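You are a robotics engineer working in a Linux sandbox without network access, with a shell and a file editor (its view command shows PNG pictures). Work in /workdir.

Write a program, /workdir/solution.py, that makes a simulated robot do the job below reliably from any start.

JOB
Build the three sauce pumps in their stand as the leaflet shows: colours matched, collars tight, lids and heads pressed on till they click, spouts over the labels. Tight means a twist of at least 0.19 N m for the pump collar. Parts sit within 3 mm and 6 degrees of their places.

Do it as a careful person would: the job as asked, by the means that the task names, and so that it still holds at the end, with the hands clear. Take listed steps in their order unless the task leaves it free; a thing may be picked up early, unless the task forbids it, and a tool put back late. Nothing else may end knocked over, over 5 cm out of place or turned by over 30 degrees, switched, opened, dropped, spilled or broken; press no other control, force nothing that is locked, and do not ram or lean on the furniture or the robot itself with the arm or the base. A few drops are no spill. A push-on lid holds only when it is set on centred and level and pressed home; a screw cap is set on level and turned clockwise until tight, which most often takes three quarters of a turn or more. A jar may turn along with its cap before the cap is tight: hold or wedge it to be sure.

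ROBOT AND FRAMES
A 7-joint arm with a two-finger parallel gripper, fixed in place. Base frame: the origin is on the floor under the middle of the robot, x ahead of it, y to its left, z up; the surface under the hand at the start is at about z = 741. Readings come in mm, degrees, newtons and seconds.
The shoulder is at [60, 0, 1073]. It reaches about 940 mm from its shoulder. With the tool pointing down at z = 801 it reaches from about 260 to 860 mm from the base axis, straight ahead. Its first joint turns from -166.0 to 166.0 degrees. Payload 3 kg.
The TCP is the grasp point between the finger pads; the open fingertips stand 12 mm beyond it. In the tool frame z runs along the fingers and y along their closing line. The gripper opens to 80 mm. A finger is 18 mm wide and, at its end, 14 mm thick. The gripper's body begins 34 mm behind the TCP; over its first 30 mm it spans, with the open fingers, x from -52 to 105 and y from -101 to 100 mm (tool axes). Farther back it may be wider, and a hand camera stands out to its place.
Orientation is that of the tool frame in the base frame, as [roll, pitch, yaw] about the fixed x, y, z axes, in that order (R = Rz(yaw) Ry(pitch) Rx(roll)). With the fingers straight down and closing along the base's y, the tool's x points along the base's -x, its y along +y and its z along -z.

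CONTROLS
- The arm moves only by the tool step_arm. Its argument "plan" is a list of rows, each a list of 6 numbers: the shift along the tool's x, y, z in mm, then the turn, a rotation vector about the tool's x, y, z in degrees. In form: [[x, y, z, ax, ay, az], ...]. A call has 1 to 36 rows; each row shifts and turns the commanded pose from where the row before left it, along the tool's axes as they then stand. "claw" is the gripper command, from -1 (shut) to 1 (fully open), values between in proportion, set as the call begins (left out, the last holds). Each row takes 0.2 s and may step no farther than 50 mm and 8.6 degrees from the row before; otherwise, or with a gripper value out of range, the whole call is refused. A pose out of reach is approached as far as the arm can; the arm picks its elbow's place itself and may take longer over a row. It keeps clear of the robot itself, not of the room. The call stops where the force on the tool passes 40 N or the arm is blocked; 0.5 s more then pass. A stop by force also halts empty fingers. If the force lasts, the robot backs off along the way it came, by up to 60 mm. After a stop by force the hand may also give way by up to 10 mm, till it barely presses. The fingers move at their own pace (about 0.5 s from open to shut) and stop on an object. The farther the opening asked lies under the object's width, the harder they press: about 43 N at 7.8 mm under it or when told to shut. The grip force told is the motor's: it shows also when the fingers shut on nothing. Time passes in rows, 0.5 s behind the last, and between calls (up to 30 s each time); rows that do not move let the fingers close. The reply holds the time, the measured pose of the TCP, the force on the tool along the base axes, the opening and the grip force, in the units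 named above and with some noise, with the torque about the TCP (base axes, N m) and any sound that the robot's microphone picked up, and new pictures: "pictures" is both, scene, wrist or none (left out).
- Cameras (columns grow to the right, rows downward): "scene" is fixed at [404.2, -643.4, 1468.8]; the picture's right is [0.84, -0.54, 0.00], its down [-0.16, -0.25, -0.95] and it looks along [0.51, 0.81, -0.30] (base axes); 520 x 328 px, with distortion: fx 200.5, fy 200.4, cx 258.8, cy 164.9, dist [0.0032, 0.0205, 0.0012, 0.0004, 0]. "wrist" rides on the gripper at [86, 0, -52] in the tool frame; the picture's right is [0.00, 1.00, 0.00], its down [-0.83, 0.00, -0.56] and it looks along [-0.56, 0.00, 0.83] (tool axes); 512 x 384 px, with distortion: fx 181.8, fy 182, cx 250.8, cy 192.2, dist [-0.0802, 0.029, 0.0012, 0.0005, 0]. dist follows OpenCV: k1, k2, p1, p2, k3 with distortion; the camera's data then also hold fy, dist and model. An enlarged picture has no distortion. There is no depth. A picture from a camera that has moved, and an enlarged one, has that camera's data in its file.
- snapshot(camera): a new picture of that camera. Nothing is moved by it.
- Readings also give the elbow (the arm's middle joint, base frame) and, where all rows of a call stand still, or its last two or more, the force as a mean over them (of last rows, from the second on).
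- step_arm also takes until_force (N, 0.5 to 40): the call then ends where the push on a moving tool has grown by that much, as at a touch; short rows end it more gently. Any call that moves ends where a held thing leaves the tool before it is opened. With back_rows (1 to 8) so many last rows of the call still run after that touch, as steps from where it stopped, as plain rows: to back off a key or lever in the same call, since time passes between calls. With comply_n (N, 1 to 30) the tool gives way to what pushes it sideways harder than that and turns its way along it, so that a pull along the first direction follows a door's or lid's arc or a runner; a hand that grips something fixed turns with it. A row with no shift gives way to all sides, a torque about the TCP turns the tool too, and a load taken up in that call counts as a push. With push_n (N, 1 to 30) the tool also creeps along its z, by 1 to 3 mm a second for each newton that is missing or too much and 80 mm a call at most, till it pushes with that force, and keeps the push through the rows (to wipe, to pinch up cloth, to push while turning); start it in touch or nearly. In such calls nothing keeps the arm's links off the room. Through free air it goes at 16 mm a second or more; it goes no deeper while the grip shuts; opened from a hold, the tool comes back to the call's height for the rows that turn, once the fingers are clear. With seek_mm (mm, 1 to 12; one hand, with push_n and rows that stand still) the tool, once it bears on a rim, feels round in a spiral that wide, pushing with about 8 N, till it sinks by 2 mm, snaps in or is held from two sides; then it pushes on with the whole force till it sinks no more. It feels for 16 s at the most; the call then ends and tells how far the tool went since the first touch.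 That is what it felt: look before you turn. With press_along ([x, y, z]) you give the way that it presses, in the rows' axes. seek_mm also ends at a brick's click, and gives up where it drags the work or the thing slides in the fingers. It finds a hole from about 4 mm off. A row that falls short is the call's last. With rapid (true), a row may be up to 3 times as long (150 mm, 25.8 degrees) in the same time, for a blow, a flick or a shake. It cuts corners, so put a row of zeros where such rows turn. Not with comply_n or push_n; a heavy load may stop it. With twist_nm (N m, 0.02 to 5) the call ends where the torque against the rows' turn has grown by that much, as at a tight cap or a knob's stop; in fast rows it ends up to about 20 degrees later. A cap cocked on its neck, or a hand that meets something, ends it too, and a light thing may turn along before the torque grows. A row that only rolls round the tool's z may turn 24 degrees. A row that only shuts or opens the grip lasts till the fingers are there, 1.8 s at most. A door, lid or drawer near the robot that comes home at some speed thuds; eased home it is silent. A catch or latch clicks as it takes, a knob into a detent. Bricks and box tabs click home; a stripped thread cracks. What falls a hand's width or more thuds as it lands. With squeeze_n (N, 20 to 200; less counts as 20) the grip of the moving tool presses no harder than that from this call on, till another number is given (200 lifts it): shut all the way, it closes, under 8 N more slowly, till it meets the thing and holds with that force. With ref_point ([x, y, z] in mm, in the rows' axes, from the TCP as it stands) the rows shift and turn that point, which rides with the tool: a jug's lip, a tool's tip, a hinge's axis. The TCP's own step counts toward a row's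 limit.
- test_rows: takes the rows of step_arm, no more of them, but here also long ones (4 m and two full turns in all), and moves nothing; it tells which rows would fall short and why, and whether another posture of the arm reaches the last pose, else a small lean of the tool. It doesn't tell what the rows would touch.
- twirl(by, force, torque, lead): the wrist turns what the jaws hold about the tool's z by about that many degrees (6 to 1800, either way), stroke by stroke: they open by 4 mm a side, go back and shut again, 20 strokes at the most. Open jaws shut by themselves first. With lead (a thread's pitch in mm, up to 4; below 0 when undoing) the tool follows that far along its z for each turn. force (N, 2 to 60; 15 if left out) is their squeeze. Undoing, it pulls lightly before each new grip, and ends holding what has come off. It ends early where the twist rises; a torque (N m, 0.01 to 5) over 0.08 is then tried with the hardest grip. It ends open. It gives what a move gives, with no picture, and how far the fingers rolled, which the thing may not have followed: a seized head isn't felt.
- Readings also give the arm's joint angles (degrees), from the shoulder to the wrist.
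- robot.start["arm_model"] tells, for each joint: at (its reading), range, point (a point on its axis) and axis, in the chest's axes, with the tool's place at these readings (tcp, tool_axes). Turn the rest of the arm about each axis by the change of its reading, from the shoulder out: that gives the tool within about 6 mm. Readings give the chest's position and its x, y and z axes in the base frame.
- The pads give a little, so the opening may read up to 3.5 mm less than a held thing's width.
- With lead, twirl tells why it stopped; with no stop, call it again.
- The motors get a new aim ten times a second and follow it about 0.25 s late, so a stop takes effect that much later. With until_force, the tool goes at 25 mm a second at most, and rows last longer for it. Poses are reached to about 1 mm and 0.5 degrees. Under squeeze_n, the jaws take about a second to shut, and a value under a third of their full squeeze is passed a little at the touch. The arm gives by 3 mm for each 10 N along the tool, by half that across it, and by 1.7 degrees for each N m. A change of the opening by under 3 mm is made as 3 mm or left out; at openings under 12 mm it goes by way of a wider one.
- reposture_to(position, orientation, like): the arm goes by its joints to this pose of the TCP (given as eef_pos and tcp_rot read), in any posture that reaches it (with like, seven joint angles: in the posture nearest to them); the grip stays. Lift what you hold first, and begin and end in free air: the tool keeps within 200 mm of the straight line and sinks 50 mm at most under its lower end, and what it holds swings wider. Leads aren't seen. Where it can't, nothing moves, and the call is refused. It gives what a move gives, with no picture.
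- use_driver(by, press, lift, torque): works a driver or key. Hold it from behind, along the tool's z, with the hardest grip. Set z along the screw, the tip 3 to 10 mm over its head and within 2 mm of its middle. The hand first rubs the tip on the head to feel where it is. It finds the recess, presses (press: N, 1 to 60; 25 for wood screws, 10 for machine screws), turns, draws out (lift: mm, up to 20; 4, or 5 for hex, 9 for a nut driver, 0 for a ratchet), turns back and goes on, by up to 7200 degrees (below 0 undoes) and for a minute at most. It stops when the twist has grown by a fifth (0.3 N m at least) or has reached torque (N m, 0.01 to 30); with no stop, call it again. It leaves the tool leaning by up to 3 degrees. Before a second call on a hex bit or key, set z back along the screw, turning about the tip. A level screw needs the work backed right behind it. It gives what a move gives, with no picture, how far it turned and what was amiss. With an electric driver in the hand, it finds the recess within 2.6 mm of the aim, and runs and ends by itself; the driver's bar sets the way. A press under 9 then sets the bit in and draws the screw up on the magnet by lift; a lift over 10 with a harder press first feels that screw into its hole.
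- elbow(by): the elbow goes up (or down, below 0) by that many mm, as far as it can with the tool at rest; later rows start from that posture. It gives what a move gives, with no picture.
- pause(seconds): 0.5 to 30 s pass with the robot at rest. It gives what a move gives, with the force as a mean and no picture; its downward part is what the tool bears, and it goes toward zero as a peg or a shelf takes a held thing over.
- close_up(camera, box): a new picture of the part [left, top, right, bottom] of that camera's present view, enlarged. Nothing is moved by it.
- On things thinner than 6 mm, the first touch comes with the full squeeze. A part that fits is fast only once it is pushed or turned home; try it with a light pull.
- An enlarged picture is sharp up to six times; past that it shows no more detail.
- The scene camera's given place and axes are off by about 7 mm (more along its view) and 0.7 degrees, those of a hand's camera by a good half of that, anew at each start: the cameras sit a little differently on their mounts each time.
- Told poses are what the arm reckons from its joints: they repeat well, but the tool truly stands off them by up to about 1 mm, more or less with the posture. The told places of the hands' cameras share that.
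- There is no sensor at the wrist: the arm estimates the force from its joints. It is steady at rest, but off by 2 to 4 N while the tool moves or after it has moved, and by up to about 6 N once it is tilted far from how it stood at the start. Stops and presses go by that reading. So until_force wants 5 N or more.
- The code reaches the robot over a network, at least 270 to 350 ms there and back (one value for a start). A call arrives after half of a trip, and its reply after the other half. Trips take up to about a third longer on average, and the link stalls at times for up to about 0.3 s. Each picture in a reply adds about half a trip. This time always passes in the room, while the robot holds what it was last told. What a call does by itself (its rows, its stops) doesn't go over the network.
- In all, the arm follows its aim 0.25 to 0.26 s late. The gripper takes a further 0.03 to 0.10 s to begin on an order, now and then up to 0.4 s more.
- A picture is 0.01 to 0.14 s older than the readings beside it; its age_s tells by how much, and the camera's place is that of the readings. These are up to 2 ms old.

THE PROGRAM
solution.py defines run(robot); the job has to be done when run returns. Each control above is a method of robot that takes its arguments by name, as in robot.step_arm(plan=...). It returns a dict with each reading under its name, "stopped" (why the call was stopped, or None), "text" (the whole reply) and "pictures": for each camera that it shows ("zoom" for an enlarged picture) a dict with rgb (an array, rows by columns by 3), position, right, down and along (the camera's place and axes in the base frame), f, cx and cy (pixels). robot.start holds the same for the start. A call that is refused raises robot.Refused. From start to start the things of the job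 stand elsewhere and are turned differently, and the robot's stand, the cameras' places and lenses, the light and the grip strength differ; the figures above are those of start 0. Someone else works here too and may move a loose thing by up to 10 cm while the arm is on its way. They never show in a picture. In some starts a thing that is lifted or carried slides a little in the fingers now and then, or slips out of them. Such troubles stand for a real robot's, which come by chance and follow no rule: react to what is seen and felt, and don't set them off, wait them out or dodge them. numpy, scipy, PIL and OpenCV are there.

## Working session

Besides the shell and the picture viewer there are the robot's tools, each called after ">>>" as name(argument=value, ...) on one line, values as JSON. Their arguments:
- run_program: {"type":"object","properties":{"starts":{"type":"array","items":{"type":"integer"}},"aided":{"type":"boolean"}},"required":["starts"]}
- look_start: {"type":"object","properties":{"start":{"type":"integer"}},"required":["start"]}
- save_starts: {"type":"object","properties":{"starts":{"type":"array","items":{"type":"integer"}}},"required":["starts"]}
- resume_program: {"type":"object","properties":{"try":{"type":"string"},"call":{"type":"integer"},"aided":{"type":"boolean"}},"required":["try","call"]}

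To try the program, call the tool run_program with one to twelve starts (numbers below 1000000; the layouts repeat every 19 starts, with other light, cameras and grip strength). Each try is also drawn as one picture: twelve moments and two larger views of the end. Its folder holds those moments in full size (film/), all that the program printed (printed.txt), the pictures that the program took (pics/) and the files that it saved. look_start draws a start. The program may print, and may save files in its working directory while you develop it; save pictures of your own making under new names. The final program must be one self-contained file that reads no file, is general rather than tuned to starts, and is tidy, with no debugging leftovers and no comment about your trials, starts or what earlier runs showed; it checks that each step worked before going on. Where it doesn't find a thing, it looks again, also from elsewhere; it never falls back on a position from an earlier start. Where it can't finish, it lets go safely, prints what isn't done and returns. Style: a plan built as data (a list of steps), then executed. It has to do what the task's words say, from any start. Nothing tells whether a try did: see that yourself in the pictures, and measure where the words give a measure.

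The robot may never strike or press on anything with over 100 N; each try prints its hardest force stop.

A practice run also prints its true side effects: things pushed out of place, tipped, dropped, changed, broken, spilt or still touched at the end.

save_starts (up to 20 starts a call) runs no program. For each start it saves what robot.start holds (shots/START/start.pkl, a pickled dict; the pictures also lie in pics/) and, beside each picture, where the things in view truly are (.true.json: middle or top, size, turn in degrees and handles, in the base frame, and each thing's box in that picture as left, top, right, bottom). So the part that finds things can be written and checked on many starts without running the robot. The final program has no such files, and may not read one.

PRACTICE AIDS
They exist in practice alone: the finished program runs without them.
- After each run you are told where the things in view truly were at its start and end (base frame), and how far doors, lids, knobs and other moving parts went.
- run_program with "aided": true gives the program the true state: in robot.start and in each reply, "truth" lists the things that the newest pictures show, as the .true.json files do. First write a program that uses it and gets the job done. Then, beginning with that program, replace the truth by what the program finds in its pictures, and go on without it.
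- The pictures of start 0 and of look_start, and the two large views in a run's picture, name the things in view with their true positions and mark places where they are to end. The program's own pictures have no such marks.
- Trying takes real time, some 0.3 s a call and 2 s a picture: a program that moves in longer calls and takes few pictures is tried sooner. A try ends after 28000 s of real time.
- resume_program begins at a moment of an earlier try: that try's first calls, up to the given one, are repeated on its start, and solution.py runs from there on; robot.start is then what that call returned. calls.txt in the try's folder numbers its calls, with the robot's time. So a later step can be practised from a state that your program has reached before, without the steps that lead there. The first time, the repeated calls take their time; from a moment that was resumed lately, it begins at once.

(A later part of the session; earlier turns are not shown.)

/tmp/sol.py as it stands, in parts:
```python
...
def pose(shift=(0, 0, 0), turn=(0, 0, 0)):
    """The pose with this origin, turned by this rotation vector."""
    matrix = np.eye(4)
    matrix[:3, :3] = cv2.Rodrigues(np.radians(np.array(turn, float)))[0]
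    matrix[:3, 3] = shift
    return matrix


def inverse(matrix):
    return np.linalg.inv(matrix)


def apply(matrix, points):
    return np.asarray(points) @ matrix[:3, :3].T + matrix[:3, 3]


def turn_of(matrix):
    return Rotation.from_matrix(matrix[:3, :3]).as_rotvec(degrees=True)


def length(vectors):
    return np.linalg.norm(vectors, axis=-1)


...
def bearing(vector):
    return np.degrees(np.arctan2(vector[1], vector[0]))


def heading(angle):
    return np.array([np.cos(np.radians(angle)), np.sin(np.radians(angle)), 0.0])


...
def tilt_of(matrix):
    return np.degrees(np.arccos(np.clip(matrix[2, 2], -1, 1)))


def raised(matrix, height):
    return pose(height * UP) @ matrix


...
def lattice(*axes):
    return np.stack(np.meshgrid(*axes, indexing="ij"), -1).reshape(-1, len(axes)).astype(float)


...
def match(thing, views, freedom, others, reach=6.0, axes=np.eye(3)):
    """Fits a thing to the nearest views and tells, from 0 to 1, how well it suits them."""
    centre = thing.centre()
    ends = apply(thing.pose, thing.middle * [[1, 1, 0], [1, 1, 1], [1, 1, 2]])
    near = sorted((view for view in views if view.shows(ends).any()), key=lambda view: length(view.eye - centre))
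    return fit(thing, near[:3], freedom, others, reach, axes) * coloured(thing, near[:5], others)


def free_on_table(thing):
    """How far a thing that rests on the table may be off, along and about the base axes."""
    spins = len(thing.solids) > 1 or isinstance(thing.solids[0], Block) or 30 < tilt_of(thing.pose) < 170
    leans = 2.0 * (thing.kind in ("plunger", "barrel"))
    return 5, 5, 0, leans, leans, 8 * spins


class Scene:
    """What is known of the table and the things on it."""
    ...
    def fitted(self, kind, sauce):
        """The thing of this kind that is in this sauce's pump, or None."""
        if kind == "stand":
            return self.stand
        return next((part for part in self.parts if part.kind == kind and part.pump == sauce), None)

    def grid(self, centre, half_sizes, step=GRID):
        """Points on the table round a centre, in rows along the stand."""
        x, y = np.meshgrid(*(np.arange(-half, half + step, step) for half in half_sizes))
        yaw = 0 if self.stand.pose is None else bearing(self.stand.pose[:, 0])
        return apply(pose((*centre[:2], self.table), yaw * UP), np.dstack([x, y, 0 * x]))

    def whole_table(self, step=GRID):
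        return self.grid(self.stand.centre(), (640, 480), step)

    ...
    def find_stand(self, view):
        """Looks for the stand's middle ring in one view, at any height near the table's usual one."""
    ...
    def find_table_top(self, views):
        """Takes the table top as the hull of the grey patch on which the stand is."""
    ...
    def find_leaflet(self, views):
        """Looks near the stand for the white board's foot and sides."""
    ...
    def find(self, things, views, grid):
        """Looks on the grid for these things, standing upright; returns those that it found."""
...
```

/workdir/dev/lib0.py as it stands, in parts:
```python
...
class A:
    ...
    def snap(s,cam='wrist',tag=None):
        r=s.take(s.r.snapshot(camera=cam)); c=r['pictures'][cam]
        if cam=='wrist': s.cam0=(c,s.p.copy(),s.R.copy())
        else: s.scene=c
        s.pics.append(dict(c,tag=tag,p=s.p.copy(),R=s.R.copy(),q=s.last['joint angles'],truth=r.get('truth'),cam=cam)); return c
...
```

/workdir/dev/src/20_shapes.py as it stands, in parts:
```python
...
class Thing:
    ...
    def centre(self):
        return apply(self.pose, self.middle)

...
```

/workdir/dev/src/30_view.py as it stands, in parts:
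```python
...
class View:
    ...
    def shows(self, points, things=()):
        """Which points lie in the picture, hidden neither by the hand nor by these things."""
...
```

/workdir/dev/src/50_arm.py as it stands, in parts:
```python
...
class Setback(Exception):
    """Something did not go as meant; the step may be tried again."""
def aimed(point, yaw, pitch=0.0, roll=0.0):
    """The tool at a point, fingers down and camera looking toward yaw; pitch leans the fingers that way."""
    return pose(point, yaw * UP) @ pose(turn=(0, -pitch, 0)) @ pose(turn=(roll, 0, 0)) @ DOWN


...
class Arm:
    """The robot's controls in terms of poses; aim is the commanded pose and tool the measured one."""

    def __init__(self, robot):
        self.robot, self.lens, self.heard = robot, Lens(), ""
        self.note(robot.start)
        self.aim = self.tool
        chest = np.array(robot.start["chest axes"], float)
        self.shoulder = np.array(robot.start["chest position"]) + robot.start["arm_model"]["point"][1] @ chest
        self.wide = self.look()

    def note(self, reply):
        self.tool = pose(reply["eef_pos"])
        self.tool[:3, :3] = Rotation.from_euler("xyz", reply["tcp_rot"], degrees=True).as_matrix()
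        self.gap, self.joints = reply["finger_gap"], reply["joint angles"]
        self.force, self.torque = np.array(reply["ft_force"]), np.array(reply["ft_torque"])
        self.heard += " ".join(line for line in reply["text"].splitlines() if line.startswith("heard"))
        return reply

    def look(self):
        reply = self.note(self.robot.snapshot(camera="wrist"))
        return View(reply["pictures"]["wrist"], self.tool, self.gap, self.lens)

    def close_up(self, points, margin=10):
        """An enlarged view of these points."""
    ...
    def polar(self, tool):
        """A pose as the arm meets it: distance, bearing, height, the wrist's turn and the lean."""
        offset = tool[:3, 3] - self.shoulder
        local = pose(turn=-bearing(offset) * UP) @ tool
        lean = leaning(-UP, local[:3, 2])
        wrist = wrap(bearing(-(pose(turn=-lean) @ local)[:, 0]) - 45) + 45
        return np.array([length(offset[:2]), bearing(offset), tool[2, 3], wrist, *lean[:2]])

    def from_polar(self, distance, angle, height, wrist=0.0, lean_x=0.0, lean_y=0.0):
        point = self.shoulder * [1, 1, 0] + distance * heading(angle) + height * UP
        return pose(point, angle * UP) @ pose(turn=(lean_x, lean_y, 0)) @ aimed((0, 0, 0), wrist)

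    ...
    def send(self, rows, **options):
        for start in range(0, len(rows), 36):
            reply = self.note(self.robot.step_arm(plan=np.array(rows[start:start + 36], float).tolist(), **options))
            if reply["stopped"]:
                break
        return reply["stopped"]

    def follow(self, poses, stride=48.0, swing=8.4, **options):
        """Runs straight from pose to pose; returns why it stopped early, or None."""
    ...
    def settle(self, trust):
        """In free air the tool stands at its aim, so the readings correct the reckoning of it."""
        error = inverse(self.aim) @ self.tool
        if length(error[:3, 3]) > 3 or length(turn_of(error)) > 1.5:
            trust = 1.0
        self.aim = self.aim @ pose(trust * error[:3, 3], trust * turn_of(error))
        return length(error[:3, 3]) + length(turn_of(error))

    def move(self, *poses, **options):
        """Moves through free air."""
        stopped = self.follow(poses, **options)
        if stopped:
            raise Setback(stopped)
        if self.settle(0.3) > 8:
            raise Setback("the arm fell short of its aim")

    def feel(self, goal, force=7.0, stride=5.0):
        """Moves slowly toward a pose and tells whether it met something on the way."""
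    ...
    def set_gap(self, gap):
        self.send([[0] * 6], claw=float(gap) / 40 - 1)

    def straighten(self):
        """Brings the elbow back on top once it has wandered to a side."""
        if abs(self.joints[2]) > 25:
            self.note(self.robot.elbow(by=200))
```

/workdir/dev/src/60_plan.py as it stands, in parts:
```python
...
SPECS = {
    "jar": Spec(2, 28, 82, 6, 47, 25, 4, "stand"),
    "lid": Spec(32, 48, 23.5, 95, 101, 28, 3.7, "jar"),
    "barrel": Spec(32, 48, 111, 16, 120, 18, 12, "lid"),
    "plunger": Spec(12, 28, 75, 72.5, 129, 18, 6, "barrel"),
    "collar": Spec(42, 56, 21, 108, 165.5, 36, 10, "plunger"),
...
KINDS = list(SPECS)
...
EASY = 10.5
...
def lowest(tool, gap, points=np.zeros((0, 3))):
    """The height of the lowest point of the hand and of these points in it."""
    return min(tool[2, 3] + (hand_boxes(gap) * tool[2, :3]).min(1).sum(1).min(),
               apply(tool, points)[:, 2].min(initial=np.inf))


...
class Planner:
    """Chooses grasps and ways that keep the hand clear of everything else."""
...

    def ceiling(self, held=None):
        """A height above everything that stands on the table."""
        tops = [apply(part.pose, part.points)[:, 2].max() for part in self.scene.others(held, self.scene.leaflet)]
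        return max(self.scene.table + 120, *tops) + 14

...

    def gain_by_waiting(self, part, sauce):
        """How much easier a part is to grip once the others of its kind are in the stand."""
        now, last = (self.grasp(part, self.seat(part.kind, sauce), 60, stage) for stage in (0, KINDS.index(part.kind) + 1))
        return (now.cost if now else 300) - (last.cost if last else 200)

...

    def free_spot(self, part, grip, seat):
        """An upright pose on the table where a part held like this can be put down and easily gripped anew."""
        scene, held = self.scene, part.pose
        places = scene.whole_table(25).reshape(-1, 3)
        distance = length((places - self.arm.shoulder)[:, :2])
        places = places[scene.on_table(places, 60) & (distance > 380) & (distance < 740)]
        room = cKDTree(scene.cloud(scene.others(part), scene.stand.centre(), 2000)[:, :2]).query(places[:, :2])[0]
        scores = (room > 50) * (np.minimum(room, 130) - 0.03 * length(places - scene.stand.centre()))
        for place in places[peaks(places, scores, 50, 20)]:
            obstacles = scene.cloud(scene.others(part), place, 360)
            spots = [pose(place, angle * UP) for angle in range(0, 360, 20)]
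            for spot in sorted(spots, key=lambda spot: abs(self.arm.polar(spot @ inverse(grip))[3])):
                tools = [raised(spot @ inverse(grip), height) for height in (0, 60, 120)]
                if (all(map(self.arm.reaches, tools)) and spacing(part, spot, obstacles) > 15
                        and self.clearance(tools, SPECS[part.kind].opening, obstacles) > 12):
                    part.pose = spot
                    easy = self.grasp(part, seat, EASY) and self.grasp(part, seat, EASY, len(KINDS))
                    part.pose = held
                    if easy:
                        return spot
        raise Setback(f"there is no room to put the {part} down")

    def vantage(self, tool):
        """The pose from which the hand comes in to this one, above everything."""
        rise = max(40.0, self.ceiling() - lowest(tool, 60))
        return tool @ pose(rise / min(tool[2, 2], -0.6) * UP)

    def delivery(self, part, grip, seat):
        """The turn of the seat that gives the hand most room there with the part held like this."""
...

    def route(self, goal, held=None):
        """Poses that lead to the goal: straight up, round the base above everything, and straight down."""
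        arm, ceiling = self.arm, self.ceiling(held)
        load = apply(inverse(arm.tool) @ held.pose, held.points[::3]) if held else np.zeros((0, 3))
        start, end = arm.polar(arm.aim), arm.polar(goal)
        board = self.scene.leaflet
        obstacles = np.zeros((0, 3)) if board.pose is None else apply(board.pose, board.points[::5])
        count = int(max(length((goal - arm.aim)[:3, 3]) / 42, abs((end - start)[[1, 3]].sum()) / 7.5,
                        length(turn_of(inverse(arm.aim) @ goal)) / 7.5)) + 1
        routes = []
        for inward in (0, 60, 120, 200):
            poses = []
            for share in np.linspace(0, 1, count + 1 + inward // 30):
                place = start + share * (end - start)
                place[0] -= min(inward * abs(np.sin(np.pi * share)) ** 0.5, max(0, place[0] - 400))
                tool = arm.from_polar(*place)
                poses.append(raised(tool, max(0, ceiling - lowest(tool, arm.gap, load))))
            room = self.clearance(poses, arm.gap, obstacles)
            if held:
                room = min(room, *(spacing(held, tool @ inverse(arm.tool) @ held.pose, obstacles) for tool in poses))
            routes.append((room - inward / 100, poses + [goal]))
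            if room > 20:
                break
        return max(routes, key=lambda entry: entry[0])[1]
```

```bash
cd /workdir; ls runs/018_start15 runs/017_start12 runs/017_start12/pics | head -40; head -5 runs/017_start12/calls.txt; cat runs/017_start12/pics/$(ls runs/017_start12/pics | grep zoom.json | head -1); df -h . | tail -1
python3 - <<'E'
p='dev/src/60_plan.py'; s=open(p).read()
a=s.index("    def gain_by_waiting("); b=s.index("    def free_spot(")
s=s[:a]+'''    def trouble(self, part, stage, direct=True):
        """The cost of gripping a part at a stage: so as to put it in directly, or in any way."""
        seat = self.seat(part.kind, part.sauce or SAUCES[1]) if direct else None
        grasp = part.pose is not None and self.grasp(part, seat, 80, stage)
        return grasp.cost if grasp else 200 - stage

    def gain_by_waiting(self, part):
        """How much easier a part is to grip once the others of its kind are in the stand."""
        turn = KINDS.index(part.kind)
        return self.trouble(part, turn) - self.trouble(part, turn + 1)

    def stage_to_move(self, part):
        """The stage before which a part is best set aside, if the pumps would hem it in; else None."""
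        turn = KINDS.index(part.kind)
        in_turn = self.trouble(part, turn)
        if in_turn < 20 or part.kind not in ("collar", "head"):
            return None
        cost, stage = min((self.trouble(part, stage, False) - stage, stage) for stage in range(turn + 1))
        return stage if cost < in_turn - 20 else None

'''+s[b:]
s=s.replace("return max(self.scene.table + 120, *tops) + 14","return max([self.scene.table + 120, *tops]) + 14")
s=s.replace('''    def ceiling(self, held=None):''','''    def ceiling(self):''').replace("self.scene.others(held, self.scene.leaflet)]","self.scene.others(self.arm.held, self.scene.leaflet)]")
s=s.replace("def route(self, goal, held=None):","def route(self, goal):").replace("arm, ceiling = self.arm, self.ceiling(held)","arm, held, ceiling = self.arm, self.arm.held, self.ceiling()")
s=s.replace("apply(inverse(arm.tool) @ held.pose, held.points[::3])","apply(arm.grip, held.points[::3])").replace("tool @ inverse(arm.tool) @ held.pose","tool @ arm.grip")
open(p,'w').write(s)

p='dev/src/50_arm.py'; s=open(p).read()
s=s.replace('''"""The robot's controls in terms of poses; aim is the commanded pose and tool the measured one."""''',
'''"""The robot's controls in terms of poses: aim is the commanded pose, tool the measured one, and
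    grip that of the held part in the tool frame."""''')
s=s.replace('''        self.note(robot.start)
''','''        self.held, self.grip = None, np.eye(4)
        self.note(robot.start)
''')
s=s.replace('''startswith("heard"))
''','''startswith("heard"))
        if self.held:
            self.held.pose = self.tool @ self.grip
''')
open(p,'w').write(s)
E
cat > dev/src/70_scout.py <<'E'
# ---------------------------------------------------------------- looking round

SURVEY_HEIGHT = 1000.0
FAIR = 0.35


def shift_between(one, other, thing):
    """How far any point of a thing moves between two of its poses."""
    return length(apply(one, thing.points) - apply(other, thing.points)).max()


class Scout:
    """Takes the camera round and keeps the scene up to date."""

    def __init__(self, arm, scene, planner):
        self.arm, self.scene, self.planner = arm, scene, planner

    def travel(self, goal, **options):
        self.arm.straighten()
        self.arm.move(*self.planner.route(goal), **options)

    def seek_stand(self):
        """Looks for the stand from here, and then ever farther to both sides."""
        arm, first = self.arm, self.arm.polar(self.arm.aim)[1]
        if self.scene.find_stand(arm.wide):
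            return
        for distance, angle in itertools.product((570, 440), (0, 33, -33, -66, 66, 99, -99)):
            self.travel(arm.from_polar(distance, np.clip(first + angle, -150, 150), SURVEY_HEIGHT + 10))
            if self.scene.find_stand(arm.look()):
                return
        raise Setback("the stand is nowhere to be seen")

    def tour(self, aside=0.0):
        """Looks at the table from six places."""
        middle = bearing(self.scene.stand.centre() - self.arm.shoulder) + aside
        for distance, angle in ((390, -32), (390, 0), (390, 32), (640, 28), (640, 0), (640, -28)):
            self.travel(self.arm.from_polar(distance, middle + angle, SURVEY_HEIGHT), claw=1)
            yield self.arm.look()

    def ring_points(self, index):
        return apply(self.scene.stand.pose, [44 * heading(angle) + (RING_PITCH * (index - 1), 0, 47)
                                             for angle in range(0, 360, 30)])

    def calibrate(self):
        """Looks at the stand from many sides, which tells how the camera sits and how high the table is."""
        arm, stand, wide, close = self.arm, self.scene.stand, [], []
        for view in self.tour():
            wide.append(view)
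            close.append(arm.close_up(np.vstack([self.ring_points(0), self.ring_points(2)])))
        fit(stand, wide, (8, 8, 8, 0, 0, 2), reach=12, mount_freedom=(4, 4, 4, 0.5, 0.5, 0.5))
        distance, angle, table = arm.polar(stand.pose)[:3]
        for aside, height, wrist, lean in ((-5, 210, 0, 20), (5, 210, 0, -20), (0, 155, 0, 0), (0, 210, 180, 0)):
            self.travel(arm.from_polar(distance - 30, angle + aside, table + height, wrist, lean))
            wide.append(arm.look())
            close += [arm.close_up(self.ring_points(index)) for index in range(3)]
        fit(stand, wide, (5, 5, 5, 0, 0, 2), reach=10, mount_freedom=(4, 4, 8, 0.5, 0.5, 0.5))
        for _ in range(2):
            support = fit(stand, close, (2, 2, 2, 0, 0, 1), reach=2, mount_freedom=(2, 2, 3, 0.5, 0.5, 0.5))
        log("calibrated", support, arm.lens.mount[:3, 3], turn_of(arm.lens.mount), stand.pose[:3, 3], bearing(stand.pose[:, 0]))  #DBG
        if support < 0.6:
            arm.lens.mount = np.eye(4)
            raise Setback("the pictures of the stand don't agree")
        self.scene.table = stand.pose[2, 3]
        return wide

    def survey(self):
        """Finds the stand, the table and everything on it."""
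        scene = self.scene
        self.seek_stand()
        views = self.calibrate()
        scene.find_table_top(views)
        scene.find_leaflet(views)
        for aside in (None, 12, -12):
            missing = [thing for thing in scene.racks + scene.parts if thing.pose is None]
            if any(thing in scene.parts for thing in missing):
                views += list(self.tour(aside)) if aside else []
                scene.find(missing, views, scene.whole_table())

    def refresh(self):
        """Looks whether the loose things near the hand are still there, and follows those that have moved."""
        scene, view, moved = self.scene, self.arm.look(), []
        for thing in scene.others(scene.stand, scene.leaflet, self.arm.held):
            others, trial = scene.others(thing), copy.copy(thing)
            if thing.pump or length((thing.centre() - view.tool[:3, 3])[:2]) > 220:
                continue
            if view.shows(apply(thing.pose, thing.points[::4]), others).mean() < 0.6:
                continue
            if match(trial, [view], free_on_table(thing), others) < FAIR:
                before = thing.pose
                if scene.find([thing], [view], scene.grid(thing.centre(), (125, 125))):
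                    moved.append(thing)
                log("doubt", thing, before[:3, 3], thing.pose[:3, 3], thing.quality)  #DBG
        return moved

    def confirm(self, part):
        """Takes a close look at a loose part and tells whether it is about where it was taken to be."""
        view, trial = self.arm.close_up(apply(part.pose, part.points), 18), copy.copy(part)
        there = match(trial, [view], free_on_table(part), self.scene.others(part)) > FAIR
        if there:
            part.pose = trial.pose
        return there

    def search(self, part):
        """Looks for a part round its last known place from three sides, and then all over the table."""
        arm, scene, views = self.arm, self.scene, []
        last, part.pose = part.pose, None
        if last is not None:
            distance, angle = arm.polar(last)[:2]
            for aside in (0, 12, -12):
                self.travel(arm.from_polar(np.clip(distance, 380, 700), angle + aside, scene.table + 220), claw=1)
                views.append(arm.look())
                if scene.find([part], views, scene.grid(last[:3, 3], (170, 170))):
                    return
        if not scene.find([part], views + list(self.tour()), scene.whole_table()):
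            raise Setback(f"the {part} is nowhere to be seen")

    def measure_grip(self, view):
        """Finds how the held part sits in the fingers; tells whether it is there at all."""
        arm, trial, rated = self.arm, copy.copy(self.arm.held), []
        axes, freedom = view.tool[:3, :3], (3, 1, 4, 2, 6, 5 * (trial.kind == "head"))
        for slide, swing in itertools.product((0, 6, 12, -6), (0, 12, -12, 24, -24, 36, -36)):
            trial.pose = view.tool @ pose((0, 0, slide), (0, swing, 0)) @ arm.grip
            rated.append((match(trial, [view], freedom, (), 4, axes), trial.pose))
            if rated[-1][0] > 0.7:
                break
        quality, best = max(rated, key=lambda entry: entry[0])
        log("grip", len(rated), quality, (inverse(view.tool) @ best)[:3, 3], (inverse(view.tool) @ best - arm.grip)[:3, 3], turn_of(inverse(view.tool) @ best @ inverse(arm.grip)))  #DBG
        if quality > FAIR:
            arm.held.pose, arm.grip = best, inverse(view.tool) @ best
        return quality > FAIR

    def measure_pump(self, sauce, view):
        """Fits the parts of a pump to a close view; gives each one's quality by its kind."""
        qualities = {}
        for part in self.scene.parts:
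            if part.pump == sauce:
                tilt = {"plunger": 2.0, "jar": 0.0}.get(part.kind, 0.5)
                freedom, trial = (3, 3, 1, tilt, tilt, 4 * (part.kind == "head")), copy.copy(part)
                qualities[part.kind] = fit(trial, [view], freedom, self.scene.others(part))
                log("pump", part, qualities[part.kind], (trial.pose - part.pose)[:3, 3], trial.pose[2, 3] - self.scene.table, tilt_of(trial.pose))  #DBG
                if qualities[part.kind] > FAIR:
                    part.pose = trial.pose
        return qualities


E
cat > dev/src/80_build.py <<'E'
# ---------------------------------------------------------------- building

# Shifts, along and across the camera's view, that are tried where a part stops short of its seat.
NUDGES = [(0, 0), (1, 0), (-1, 0), (0, 1), (0, -1), (2, 0), (-2, 0), (1.3, 1.3), (1.3, -1.3), (-1.3, -1.3),
          (-1.3, 1.3), (3, 0), (-3, 0)]
THREAD_PITCH = 3.0


class Builder:
    """The actions of which the plan is made."""

    def __init__(self, robot):
        self.arm, self.scene = Arm(robot), Scene()
        self.planner = Planner(self.arm, self.scene)
        self.scout = Scout(self.arm, self.scene, self.planner)

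    def approach(self, part, seat):
        """Brings the open hand over a part, following it if it has been moved; gives the grasp."""
        scout, planner = self.scout, self.planner
        for _ in range(4):
            if part.pose is None:
                scout.search(part)
            planned, grasp = part.pose, planner.grasp(part, seat, 50) or planner.grasp(part)
            if not grasp:
                raise Setback(f"there is no room to grip the {part}")
            log("grasp", grasp.cost, planner.room, len(grasp.way), self.arm.polar(planned @ grasp.way[0]))  #DBG
            scout.travel(planner.vantage(planned @ grasp.way[0]), claw=1)
            if scout.refresh():
                continue
            if not scout.confirm(part):
                scout.search(part)
            elif shift_between(planned, part.pose, part) < 6:
                return grasp
        raise Setback(f"the {part} doesn't stay in place")

    def pick(self, part, seat=None):
        """Takes a part up; with a seat, if possible so that it can be put in there."""
        arm, spec = self.arm, SPECS[part.kind]
        grasp = self.approach(part, seat)
        near = grasp.way[0] @ pose(-38 * UP)
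        if grasp.cost < EASY:
            arm.move(part.pose @ near, stride=25)
        elif arm.feel(part.pose @ near):
            raise Setback(f"something is in the way to the {part}")
        if not self.scout.confirm(part):
            raise Setback(f"the {part} has been moved")
        arm.move(part.pose @ near, claw=spec.opening / 40 - 1)
        way = [part.pose @ offset for offset in grasp.way]
        if arm.feel(way[0], stride=4):
            short = (arm.aim - way[0])[2, 3]
            log("touch at pick", short)  #DBG
            if short > 3:
                raise Setback(f"a finger met something at the {part}")
            way = [raised(tool, max(short, 0) + 1.5) for tool in way]
            arm.move(way[0])
        for tool in way[1:]:
            if arm.feel(tool):
                raise Setback("the spout can't be swept aside")
        arm.set_gap(0)
        log("closed", arm.gap, arm.force)  #DBG
        if abs(arm.gap - spec.width) > 4:
            arm.set_gap(spec.opening)
            raise Setback(f"the fingers missed the {part}")
        arm.held, arm.grip = part, inverse(arm.tool) @ part.pose @ grasp.swept
        arm.move(raised(arm.aim, 32), stride=10)
        self.check_grip(arm.close_up(apply(part.pose, part.points), 25))

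    def check_grip(self, view):
        if not self.scout.measure_grip(view):
            part, self.arm.held = self.arm.held, None
            raise Setback(f"the {part} is not in the hand")

    def release(self):
        """Eases off, opens the fingers and draws them clear."""
        arm, part = self.arm, self.arm.held
        arm.held = None
        arm.set_gap(SPECS[part.kind].opening)
        arm.move(arm.aim @ pose(-45 * UP), stride=15)

    def put_down(self, seat):
        """Stands the held part on a free spot of the table."""
        arm, part = self.arm, self.arm.held
        spot = self.planner.free_spot(part, arm.grip, seat)
        self.scout.travel(raised(spot, 25) @ inverse(arm.grip))
        self.check_grip(arm.close_up(apply(part.pose, part.points), 25))
        arm.move(raised(spot, 12) @ inverse(arm.grip))
        arm.feel(raised(arm.aim, -22), stride=2)
        arm.ease()
        self.release()
        part.pose = spot

    def set_aside(self, part, sauce):
        """Moves a part to where it can be gripped well."""
        if not self.arm.held:
            self.pick(part)
        self.put_down(self.planner.seat(part.kind, sauce))
        if not self.scout.confirm(part):
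            self.scout.search(part)

    def axis_at(self, kind, sauce, height):
        """An upright pose, turned as the stand is, on the axis of this pump's part at its top."""
        target = raised(self.planner.seat("jar", sauce), height - SPECS["jar"].seat)
        if kind != "stand":
            base = self.scene.fitted(kind, sauce)
            target[:2, 3] = apply(base.pose, 2 * base.middle * UP)[:2]
        return target

    def line_up(self, part, sauce):
        """Holds the part over its pump and measures both; gives the tool's offset from the part's goal."""
        arm, scene, spec = self.arm, self.scene, SPECS[part.kind]
        turn = self.planner.delivery(part, arm.grip, self.planner.seat(part.kind, sauce))
        self.scout.travel(self.axis_at(spec.onto, sauce, spec.mouth + spec.hover) @ turn @ inverse(arm.grip))
        for _ in range(3):
            mouth = apply(self.axis_at(spec.onto, sauce, 0), lattice([-30, 30], [-30, 30], [min(spec.mouth, 115)]))
            view = arm.close_up(np.vstack([apply(part.pose, part.points), mouth]), 20)
            self.check_grip(view)
            if part.kind == "jar":
                quality = fit(scene.stand, [view], (3, 3, 0, 0, 0, 0.3), scene.others(scene.stand))
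                log("stand", quality, scene.stand.pose[:3, 3], bearing(scene.stand.pose[:, 0]))  #DBG
            else:
                quality = self.scout.measure_pump(sauce, view)[spec.onto]
            snap("hover", view)  #DBG
            if quality < FAIR:
                raise Setback(f"the {spec.onto} is not where it was")
            hover = self.axis_at(spec.onto, sauce, spec.mouth + spec.hover) @ turn
            if shift_between(hover, part.pose, part) < 3:
                break
            arm.move(hover @ inverse(arm.grip))
        return turn @ inverse(arm.grip)

    def lower(self, goal, slack):
        """Lowers the held part till the tool is at the goal or stops within slack above it; where it
        stops sooner, feels round for the opening."""
        arm = self.arm
        along = heading(bearing(-goal[:, 0]))
        for ahead, aside in NUDGES:
            shifted = pose(ahead * along + aside * np.cross(UP, along)) @ goal
            arm.creep(raised(shifted, (arm.aim - shifted)[2, 3] - 1))
            touched = arm.feel(shifted, stride=3)
            log("lower", ahead, aside, touched, (arm.tool - shifted)[:3, 3], arm.force)  #DBG
            if (arm.tool - goal)[2, 3] < slack:
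                return
            arm.move(raised(arm.aim, 6))
        raise Setback(f"the {arm.held} doesn't go in")

    def press(self, goal):
        """Presses the held part on till it clicks."""
        arm = self.arm
        for force in (22, 31, 37):
            if "snap" in arm.heard or "click" in arm.heard:
                return
            arm.ease()
            arm.feel(raised(goal, -26), force, 1.5)
            log("press", force, (arm.tool - goal)[:3, 3], arm.force, arm.heard)  #DBG
        if "snap" not in arm.heard and "click" not in arm.heard:
            raise Setback(f"the {arm.held} doesn't click")

    def install(self, part, sauce):
        """Puts a part into its pump."""
        arm, spec, seat = self.arm, SPECS[part.kind], self.planner.seat(part.kind, sauce)
        if not arm.held:
            self.pick(part, seat)
        if not self.planner.deliveries(part, arm.grip, seat):
            self.set_aside(part, sauce)
            self.pick(part, seat)
        offset = self.line_up(part, sauce)
        arm.heard = ""
        arm.move(self.axis_at(spec.onto, sauce, spec.mouth + 7) @ offset)
        if part.kind == "collar":
            self.lower(self.axis_at("plunger", sauce, 131) @ offset, 2)
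        goal = self.axis_at("barrel" if part.kind == "collar" else spec.onto, sauce, spec.seat) @ offset
        self.lower(raised(goal, -5), spec.slack + 5)
        if part.kind in ("lid", "head"):
            self.press(goal)
        arm.ease()
        self.release()
        part.pose = raised(goal @ inverse(offset), 6 * (part.kind == "collar"))
        self.check_seat(part, sauce, 9 if part.kind == "collar" else 2.5)

    def check_seat(self, part, sauce, slack):
        """Looks whether a part sits in its pump, no more than slack too high."""
        scene, seat = self.scene, self.planner.seat(part.kind, sauce)
        points = apply(part.pose, part.points)
        view = self.arm.close_up(points[points[:, 2] > points[:, 2].max() - 50], 25)
        part.pump = None
        quality = fit(part, [view], (3, 3, 4, 2, 2, 5 * (part.kind == "head")), scene.others(part))
        off = inverse(seat) @ part.pose
        log("seat", quality, off[:3, 3], tilt_of(off), bearing(off[:, 0]))  #DBG
        snap("seat", view)  #DBG
        if quality < FAIR or off[2, 3] > slack or tilt_of(off) > 5:
            raise Setback(f"the {part} doesn't sit right")
        part.pump = sauce

    def tighten(self, collar, sauce):
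        """Screws a collar down stroke by stroke, pressing the jar into the stand so that it can't turn along."""
        arm, opening = self.arm, SPECS["collar"].opening
        foot = collar.pose[:3, 3].copy()
        yaw, lowest_foot = bearing(foot - arm.shoulder) + 185, self.scene.table + SPECS["collar"].seat
        self.scout.travel(aimed(foot + 66 * UP, yaw), claw=opening / 40 - 1)
        for stroke in range(4):
            tool = aimed(foot + 27 * UP, yaw)
            if arm.feel(tool):
                raise Setback("a finger met something at the collar")
            view = arm.close_up(apply(collar.pose, collar.points), 30)  #DBG
            self.scout.measure_pump(sauce, view)  #DBG
            snap("screw", view)  #DBG
            arm.set_gap(0)
            log("closed", arm.gap, arm.force, arm.torque)  #DBG
            arm.feel(raised(tool, -20), 19, 1.5)
            log("pushed", (arm.tool - tool)[:3, 3], arm.force, arm.torque)  #DBG
            for _ in range(3):
                stopped = arm.send([[0, 0, THREAD_PITCH * 23.5 / 360, 0, 0, 23.5]] * 4, twist_nm=0.45)
                log("turned", stopped, arm.polar(arm.tool)[3], arm.tool[2, 3] - self.scene.table, arm.force, arm.torque, arm.heard, arm.joints)  #DBG
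                if stopped:
                    break
            arm.aim = arm.tool
            arm.ease()
            arm.set_gap(opening)
            turned = 185 - arm.polar(arm.tool)[3]
            foot[2] = max(lowest_foot, foot[2] - THREAD_PITCH * turned / 360)
            if stopped:
                break
            arm.move(raised(arm.aim, 4))
            arm.roll(-turned)
        arm.move(raised(arm.aim, 45), stride=15)
        collar.pose[:3, 3] = foot
        self.check_seat(collar, sauce, 2.5)

    def recover(self):
        """After a setback, draws the hand up and clear."""
        arm = self.arm
        arm.aim = arm.tool
        load = apply(arm.grip, arm.held.points) if arm.held else np.zeros((0, 3))
        arm.follow([raised(arm.aim, max(5, self.planner.ceiling() - lowest(arm.tool, arm.gap, load)))], stride=12)
        arm.settle(1.0)


# ---------------------------------------------------------------- the plan

Step = namedtuple("Step", "action part sauce")
TRIES = 4


def make_plan(planner):
    """The leaflet's steps in its order, each for all three pumps; a part that the pumps would hem in is moved first."""
    parts, plan = planner.scene.parts, []
    early = [(planner.stage_to_move(part), part) for part in parts]
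    for stage, kind in enumerate(KINDS):
        plan += [Step("set_aside", part, part.sauce or SAUCES[1]) for when, part in early if when == stage]
        batch = sorted((part for part in parts if part.kind == kind), key=planner.gain_by_waiting)
        for part, sauce in zip(batch, SAUCES):
            actions = ["install", "tighten"] if kind == "collar" else ["install"]
            plan += [Step(action, part, part.sauce or sauce) for action in actions]
    return plan


def attempt(builder, action, *arguments):
    """Runs an action, again after each setback; tells whether it worked."""
    for _ in range(TRIES):
        try:
            action(*arguments)
            return True
        except (Setback, builder.arm.robot.Refused) as setback:
            print(f"Setback: {setback}")
            builder.recover()
    return False


def run(robot):
    builder = Builder(robot)
    if not attempt(builder, builder.scout.survey):
        print("Not done: no pump is built, as the stand wasn't found.")
        return
    undone = []
    for step in make_plan(builder.planner):
        log("STEP", *step)  #DBG
        blocked = any(step.sauce == earlier.sauce for earlier in undone)
        done = not blocked and attempt(builder, getattr(builder, step.action), step.part, step.sauce)
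        if builder.arm.held:
            attempt(builder, builder.set_aside, step.part, step.sauce)
        if not done and step.action != "set_aside":
            undone.append(step)
    builder.recover()
    for step in undone:
        print(f"Not done: {step.action} the {step.sauce} {step.part.kind}")
    if not undone:
        print("The three pumps are built.")
E
```

```text
runs/017_start12:
calls.txt
film
film.png
pics
pics.pkl
printed.txt
solution.py

runs/017_start12/pics:
000_scene.json
000_scene.png
000_wrist.json
000_wrist.png
001_wrist.json
001_wrist.png
003_wrist.json
003_wrist.png
004_zoom.json
004_zoom.png
005_zoom.json
005_zoom.png
006_zoom.json
006_zoom.png
007_zoom.json
007_zoom.png
009_zoom.json
009_zoom.png
011_wrist.json
011_wrist.png
012_zoom.json
012_zoom.png
013_zoom.json
013_zoom.png
014_zoom.json
014_zoom.png
015_zoom.json
015_zoom.png
016_zoom.json
016_zoom.png
1 0.2 s snapshot
2 3.2 s step_arm
3 3.5 s snapshot
4 4.0 s close_up
5 4.4 s close_up
{"position": [355.8, 69.3, 1051.7], "right": [-0.2303, 0.9731, -0.0002], "down": [0.8033, 0.1902, 0.5645], "along": [0.5493, 0.1298, -0.8255], "f": 305.6, "cx": 442.9, "cy": 343.0, "age_s": 0.028}/dev/vda        252G  3.6G   78G   5% /
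```

```bash
cd /workdir; grep -h -B1 -A3 "until_force" runs/006_start6/printed.txt | cut -c1-330 | head -60
```

```text
go [135.  658.  874.4] {} err [-0.1 -0.1  0.5] t=4.8 p=[134.9, 657.9, 874.9] rot=[179.9, 0.0, -99.9] F=[-1.3, 0.1, -1.0] T=[0.02, -0.18, 0.14] gap=80.0 gf=0.0 []
go [135.  658.  829.4] {'until_force': 8} err [0.7 0.  0.1] t=8.0 p=[135.7, 658.0, 829.5] rot=[179.9, 0.0, -99.9] F=[-0.9, -0.8, -0.8] T=[0.07, -0.06, 0.16] gap=80.0 gf=0.2 []
step {'claw': -1.0, 'squeeze_n': 25} t=9.4 p=[135.6, 658.1, 829.8] rot=[179.9, 0.0, -99.9] F=[-1.1, -0.7, -0.7] T=[0.07, -0.08, 0.17] gap=75.0 gf=23.9 []
go [135.  658.  949.4] {} err [ 0.1 -0.5  0.8] t=10.8 p=[135.1, 657.5, 950.2] rot=[179.9, -0.1, -99.9] F=[-0.6, 0.6, -1.0] T=[-0.03, -0.01, 0.12] gap=75.0 gf=23.7 []
   TRUE mustard jar [135.0, 657.0, 917.0] 179.0 0 [870.0, 965.0]
--
go [384.  508.3 884.4] {} err [ 0.6 -0.4  0. ] t=16.6 p=[384.6, 507.9, 884.4] rot=[179.9, 0.1, -137.9] F=[0.1, 0.4, -0.7] T=[0.02, 0.08, 0.07] gap=75.0 gf=23.7 []
go [384.  508.3 829.4] {'until_force': 8} err [0.5 0.7 6.2] t=19.9 p=[384.5, 509.0, 835.6] rot=[179.9, 0.1, -137.9] F=[-1.4, 0.4, -0.6] T=[0.0, -0.05, 0.1] gap=74.7 gf=24.0 ["stopped in row 2: the force on the tool changed by as much as was asked; the commanded pose now lies on the row's line, as far along as the tool got"]
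step {'claw': 1.0} t=21.0 p=[384.6, 508.3, 835.8] rot=[179.9, 0.1, -137.9] F=[-1.5, 0.0, -1.2] T=[0.0, -0.06, 0.08] gap=80.0 gf=0.0 []
go [384.  508.3 949.4] {} err [ 0.8 -0.3  0.3] t=22.5 p=[384.8, 508.0, 949.7] rot=[179.9, 0.1, -137.9] F=[-1.0, 0.4, -0.5] T=[-0.07, -0.06, 0.08] gap=80.0 gf=0.0 []
go [597.  367.  949.4] {'claw': 0.30000000000000004} err [ 0.6 -0.1  0.3] t=24.5 p=[597.6, 366.9, 949.7] rot=[179.8, 0.1, -145.8] F=[-1.5, 0.7, 0.6] T=[-0.05, -0.19, 0.0] gap=52.1 gf=0.1 []
go [597.  367.  804.4] {} err [ 0.  -0.3 -0.2] t=26.6 p=[597.0, 366.7, 804.2] rot=[179.9, 0.2, -145.8] F=[-2.2, 0.3, -0.3] T=[-0.12, -0.2, 0.1] gap=52.1 gf=0.0 []
go [597.  367.  772.9] {'until_force': 8} err [ 0.3 -0.2 -0.4] t=29.1 p=[597.3, 366.8, 772.5] rot=[179.9, 0.2, -145.8] F=[-0.9, -0.4, 1.3] T=[0.08, -0.02, 0.04] gap=52.1 gf=0.1 []
step {'claw': -1.0, 'squeeze_n': 200} t=30.8 p=[597.3, 366.7, 772.7] rot=[179.9, 0.2, -145.8] F=[-1.0, -0.3, 1.2] T=[0.08, -0.02, 0.04] gap=29.4 gf=28.6 []
go [597.  367.  949.4] {} err [-0.2 -0.6  0.7] t=32.4 p=[596.8, 366.4, 950.1] rot=[179.9, 0.2, -145.8] F=[0.2, 0.4, -1.0] T=[-0.08, 0.09, -0.01] gap=29.4 gf=28.8 []
   TRUE mustard jar lid [597.0, 366.0, 939.0] 128.0 0 [926.0, 951.0]
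--
   TRUE mustard jar [384.0, 508.0, 803.0] 141.0 0 [755.0, 850.0]
go [384.  508.3 854.4] {'until_force': 6} err [ 0.9  0.3 14.5] t=38.8 p=[384.9, 508.6, 868.9] rot=[-180.0, 0.1, -138.2] F=[-1.1, 0.2, 0.8] T=[-0.04, 0.0, 0.05] gap=31.3 gf=29.7 ["stopped in row 1: the force on the tool changed by as much as was asked; the commanded pose now lies on the row's line, as far along as the tool got"]
   TRUE mustard jar lid [385.0, 508.0, 858.0] 136.0 0 [846.0, 871.0]
go [384.  508.3 854.4] {'until_force': 35} err [ 0.9  0.6 12.1] t=40.6 p=[384.9, 508.9, 866.5] rot=[180.0, 0.6, -138.3] F=[-2.8, -4.6, 23.9] T=[-0.14, 0.02, 0.02] gap=31.3 gf=30.3 ['heard: snap']
   TRUE mustard jar lid [385.0, 508.0, 857.0] 136.0 0 [844.0, 870.0]
step {'push_n': 28} t=43.6 p=[385.0, 509.1, 866.0] rot=[180.0, 0.6, -138.3] F=[-4.1, -7.3, 29.0] T=[-0.18, 0.13, 0.01] gap=31.3 gf=30.4 []
   TRUE mustard jar lid [385.0, 509.0, 857.0] 136.0 0 [844.0, 870.0]
--
go [278.  353.  892.4] {} err [ 0.6 -0.3  0.1] t=53.0 p=[278.6, 352.7, 892.5] rot=[179.9, 0.1, -129.5] F=[-1.6, -1.5, 0.0] T=[0.24, -0.15, 0.02] gap=50.2 gf=0.2 []
go [278.  353.  862.4] {'until_force': 8} err [0.8 0.2 0.6] t=55.5 p=[278.8, 353.2, 863.0] rot=[179.9, 0.1, -129.5] F=[-1.9, -0.7, 0.5] T=[0.19, -0.15, 0.13] gap=50.2 gf=0.1 []
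step {'claw': -1.0, 'squeeze_n': 200} t=57.2 p=[278.7, 353.1, 862.6] rot=[179.9, 0.0, -129.5] F=[-1.6, -0.6, 0.4] T=[0.18, -0.12, 0.12] gap=30.4 gf=30.2 []
go [ 278.   353.  1009.4] {} err [ 0.1 -0.4  1.1] t=58.8 p=[278.1, 352.6, 1010.5] rot=[179.9, 0.1, -129.5] F=[-1.8, 1.3, 0.3] T=[-0.03, -0.19, 0.04] gap=30.4 gf=29.7 []
   TRUE pump barrel [278.0, 353.0, 954.0] -178.0 1 [897.0, 1010.0]
--
   TRUE pump barrel [384.0, 509.0, 933.0] 174.0 1 [877.0, 990.0]
go [384.  508.3 859.4] {'until_force': 6} err [ 0.2  0.6 22.4] t=68.6 p=[384.2, 508.9, 881.8] rot=[179.9, 0.1, -137.7] F=[-0.6, -0.2, 1.4] T=[0.07, -0.03, 0.19] gap=30.4 gf=30.2 ["stopped in row 3: the force on the tool changed by as much as was asked; the commanded pose now lies on the row's line, as far along as the tool got"]
   TRUE pump barrel [384.0, 509.0, 825.0] 174.0 1 [769.0, 882.0]
step {'claw': 0.25} t=70.3 p=[384.2, 508.9, 881.7] rot=[179.9, 0.1, -137.7] F=[-0.7, 0.1, -0.2] T=[0.08, -0.11, 0.16] gap=49.6 gf=0.1 []
go [ 384.   508.3 1009.4] {} err [-0.5  0.1  0. ] t=71.8 p=[383.5, 508.4, 1009.4] rot=[179.9, 0.1, -137.7] F=[-1.8, 1.3, -0.3] T=[-0.11, -0.26, 0.08] gap=49.6 gf=0.0 []
--
go [369.  207.  878.4] {} err [ 0.8  0.8 -1.2] t=76.9 p=[369.8, 207.8, 877.2] rot=[-179.9, 0.3, -62.7] F=[-1.7, 0.7, 0.0] T=[0.0, -0.19, 0.11] gap=35.6 gf=0.0 []
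go [369.  207.  834.4] {'until_force': 8} err [ 1.4  1.1 -0.9] t=80.0 p=[370.4, 208.1, 833.5] rot=[-179.9, 0.3, -62.7] F=[-0.4, 0.9, -0.7] T=[-0.06, -0.01, 0.12] gap=35.6 gf=0.0 []
step {'claw': -1.0, 'squeeze_n': 200} t=81.3 p=[370.3, 207.9, 833.6] rot=[-179.9, 0.3, -62.7] F=[-0.3, 0.6, -0.9] T=[-0.03, 0.0, 0.13] gap=11.2 gf=30.2 []
go [ 369.   207.  1009.4] {} err [ 1.7 -0.1 -0.7] t=82.9 p=[370.7, 206.9, 1008.7] rot=[-179.9, 0.2, -62.8] F=[-1.1, 1.2, 0.2] T=[-0.11, -0.14, 0.02] gap=11.2 gf=30.4 []
   TRUE pump plunger [370.0, 207.0, 977.0] -63.0 1 [930.0, 1024.0]
--
   TRUE pump plunger [384.0, 509.0, 933.0] -138.0 1 [886.0, 980.0]
go [384.  508.3 879.4] {'until_force': 6} err [-0.2  1.3 20.1] t=92.0 p=[383.8, 509.6, 899.5] rot=[-179.9, 0.0, -137.5] F=[-1.7, -0.5, 1.3] T=[0.09, -0.17, 0.14] gap=11.2 gf=30.2 ["stopped in row 2: the force on the tool changed by as much as was asked; the commanded pose now lies on the row's line, as far along as the tool got"
   TRUE pump plunger [384.0, 510.0, 868.0] -138.0 1 [821.0, 915.0]
step {'claw': -0.125} t=93.6 p=[383.8, 509.6, 899.6] rot=[-179.9, 0.0, -137.5] F=[-1.5, -0.3, 0.4] T=[0.1, -0.17, 0.14] gap=35.0 gf=0.1 []
go [ 384.   508.3 1009.4] {} err [-0.3 -0.3 -0.3] t=95.1 p=[383.7, 508.0, 1009.1] rot=[180.0, 0.0, -137.5] F=[-0.3, 0.6, -1.2] T=[-0.05, 0.06, 0.08] gap=35.0 gf=0.1 []
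```

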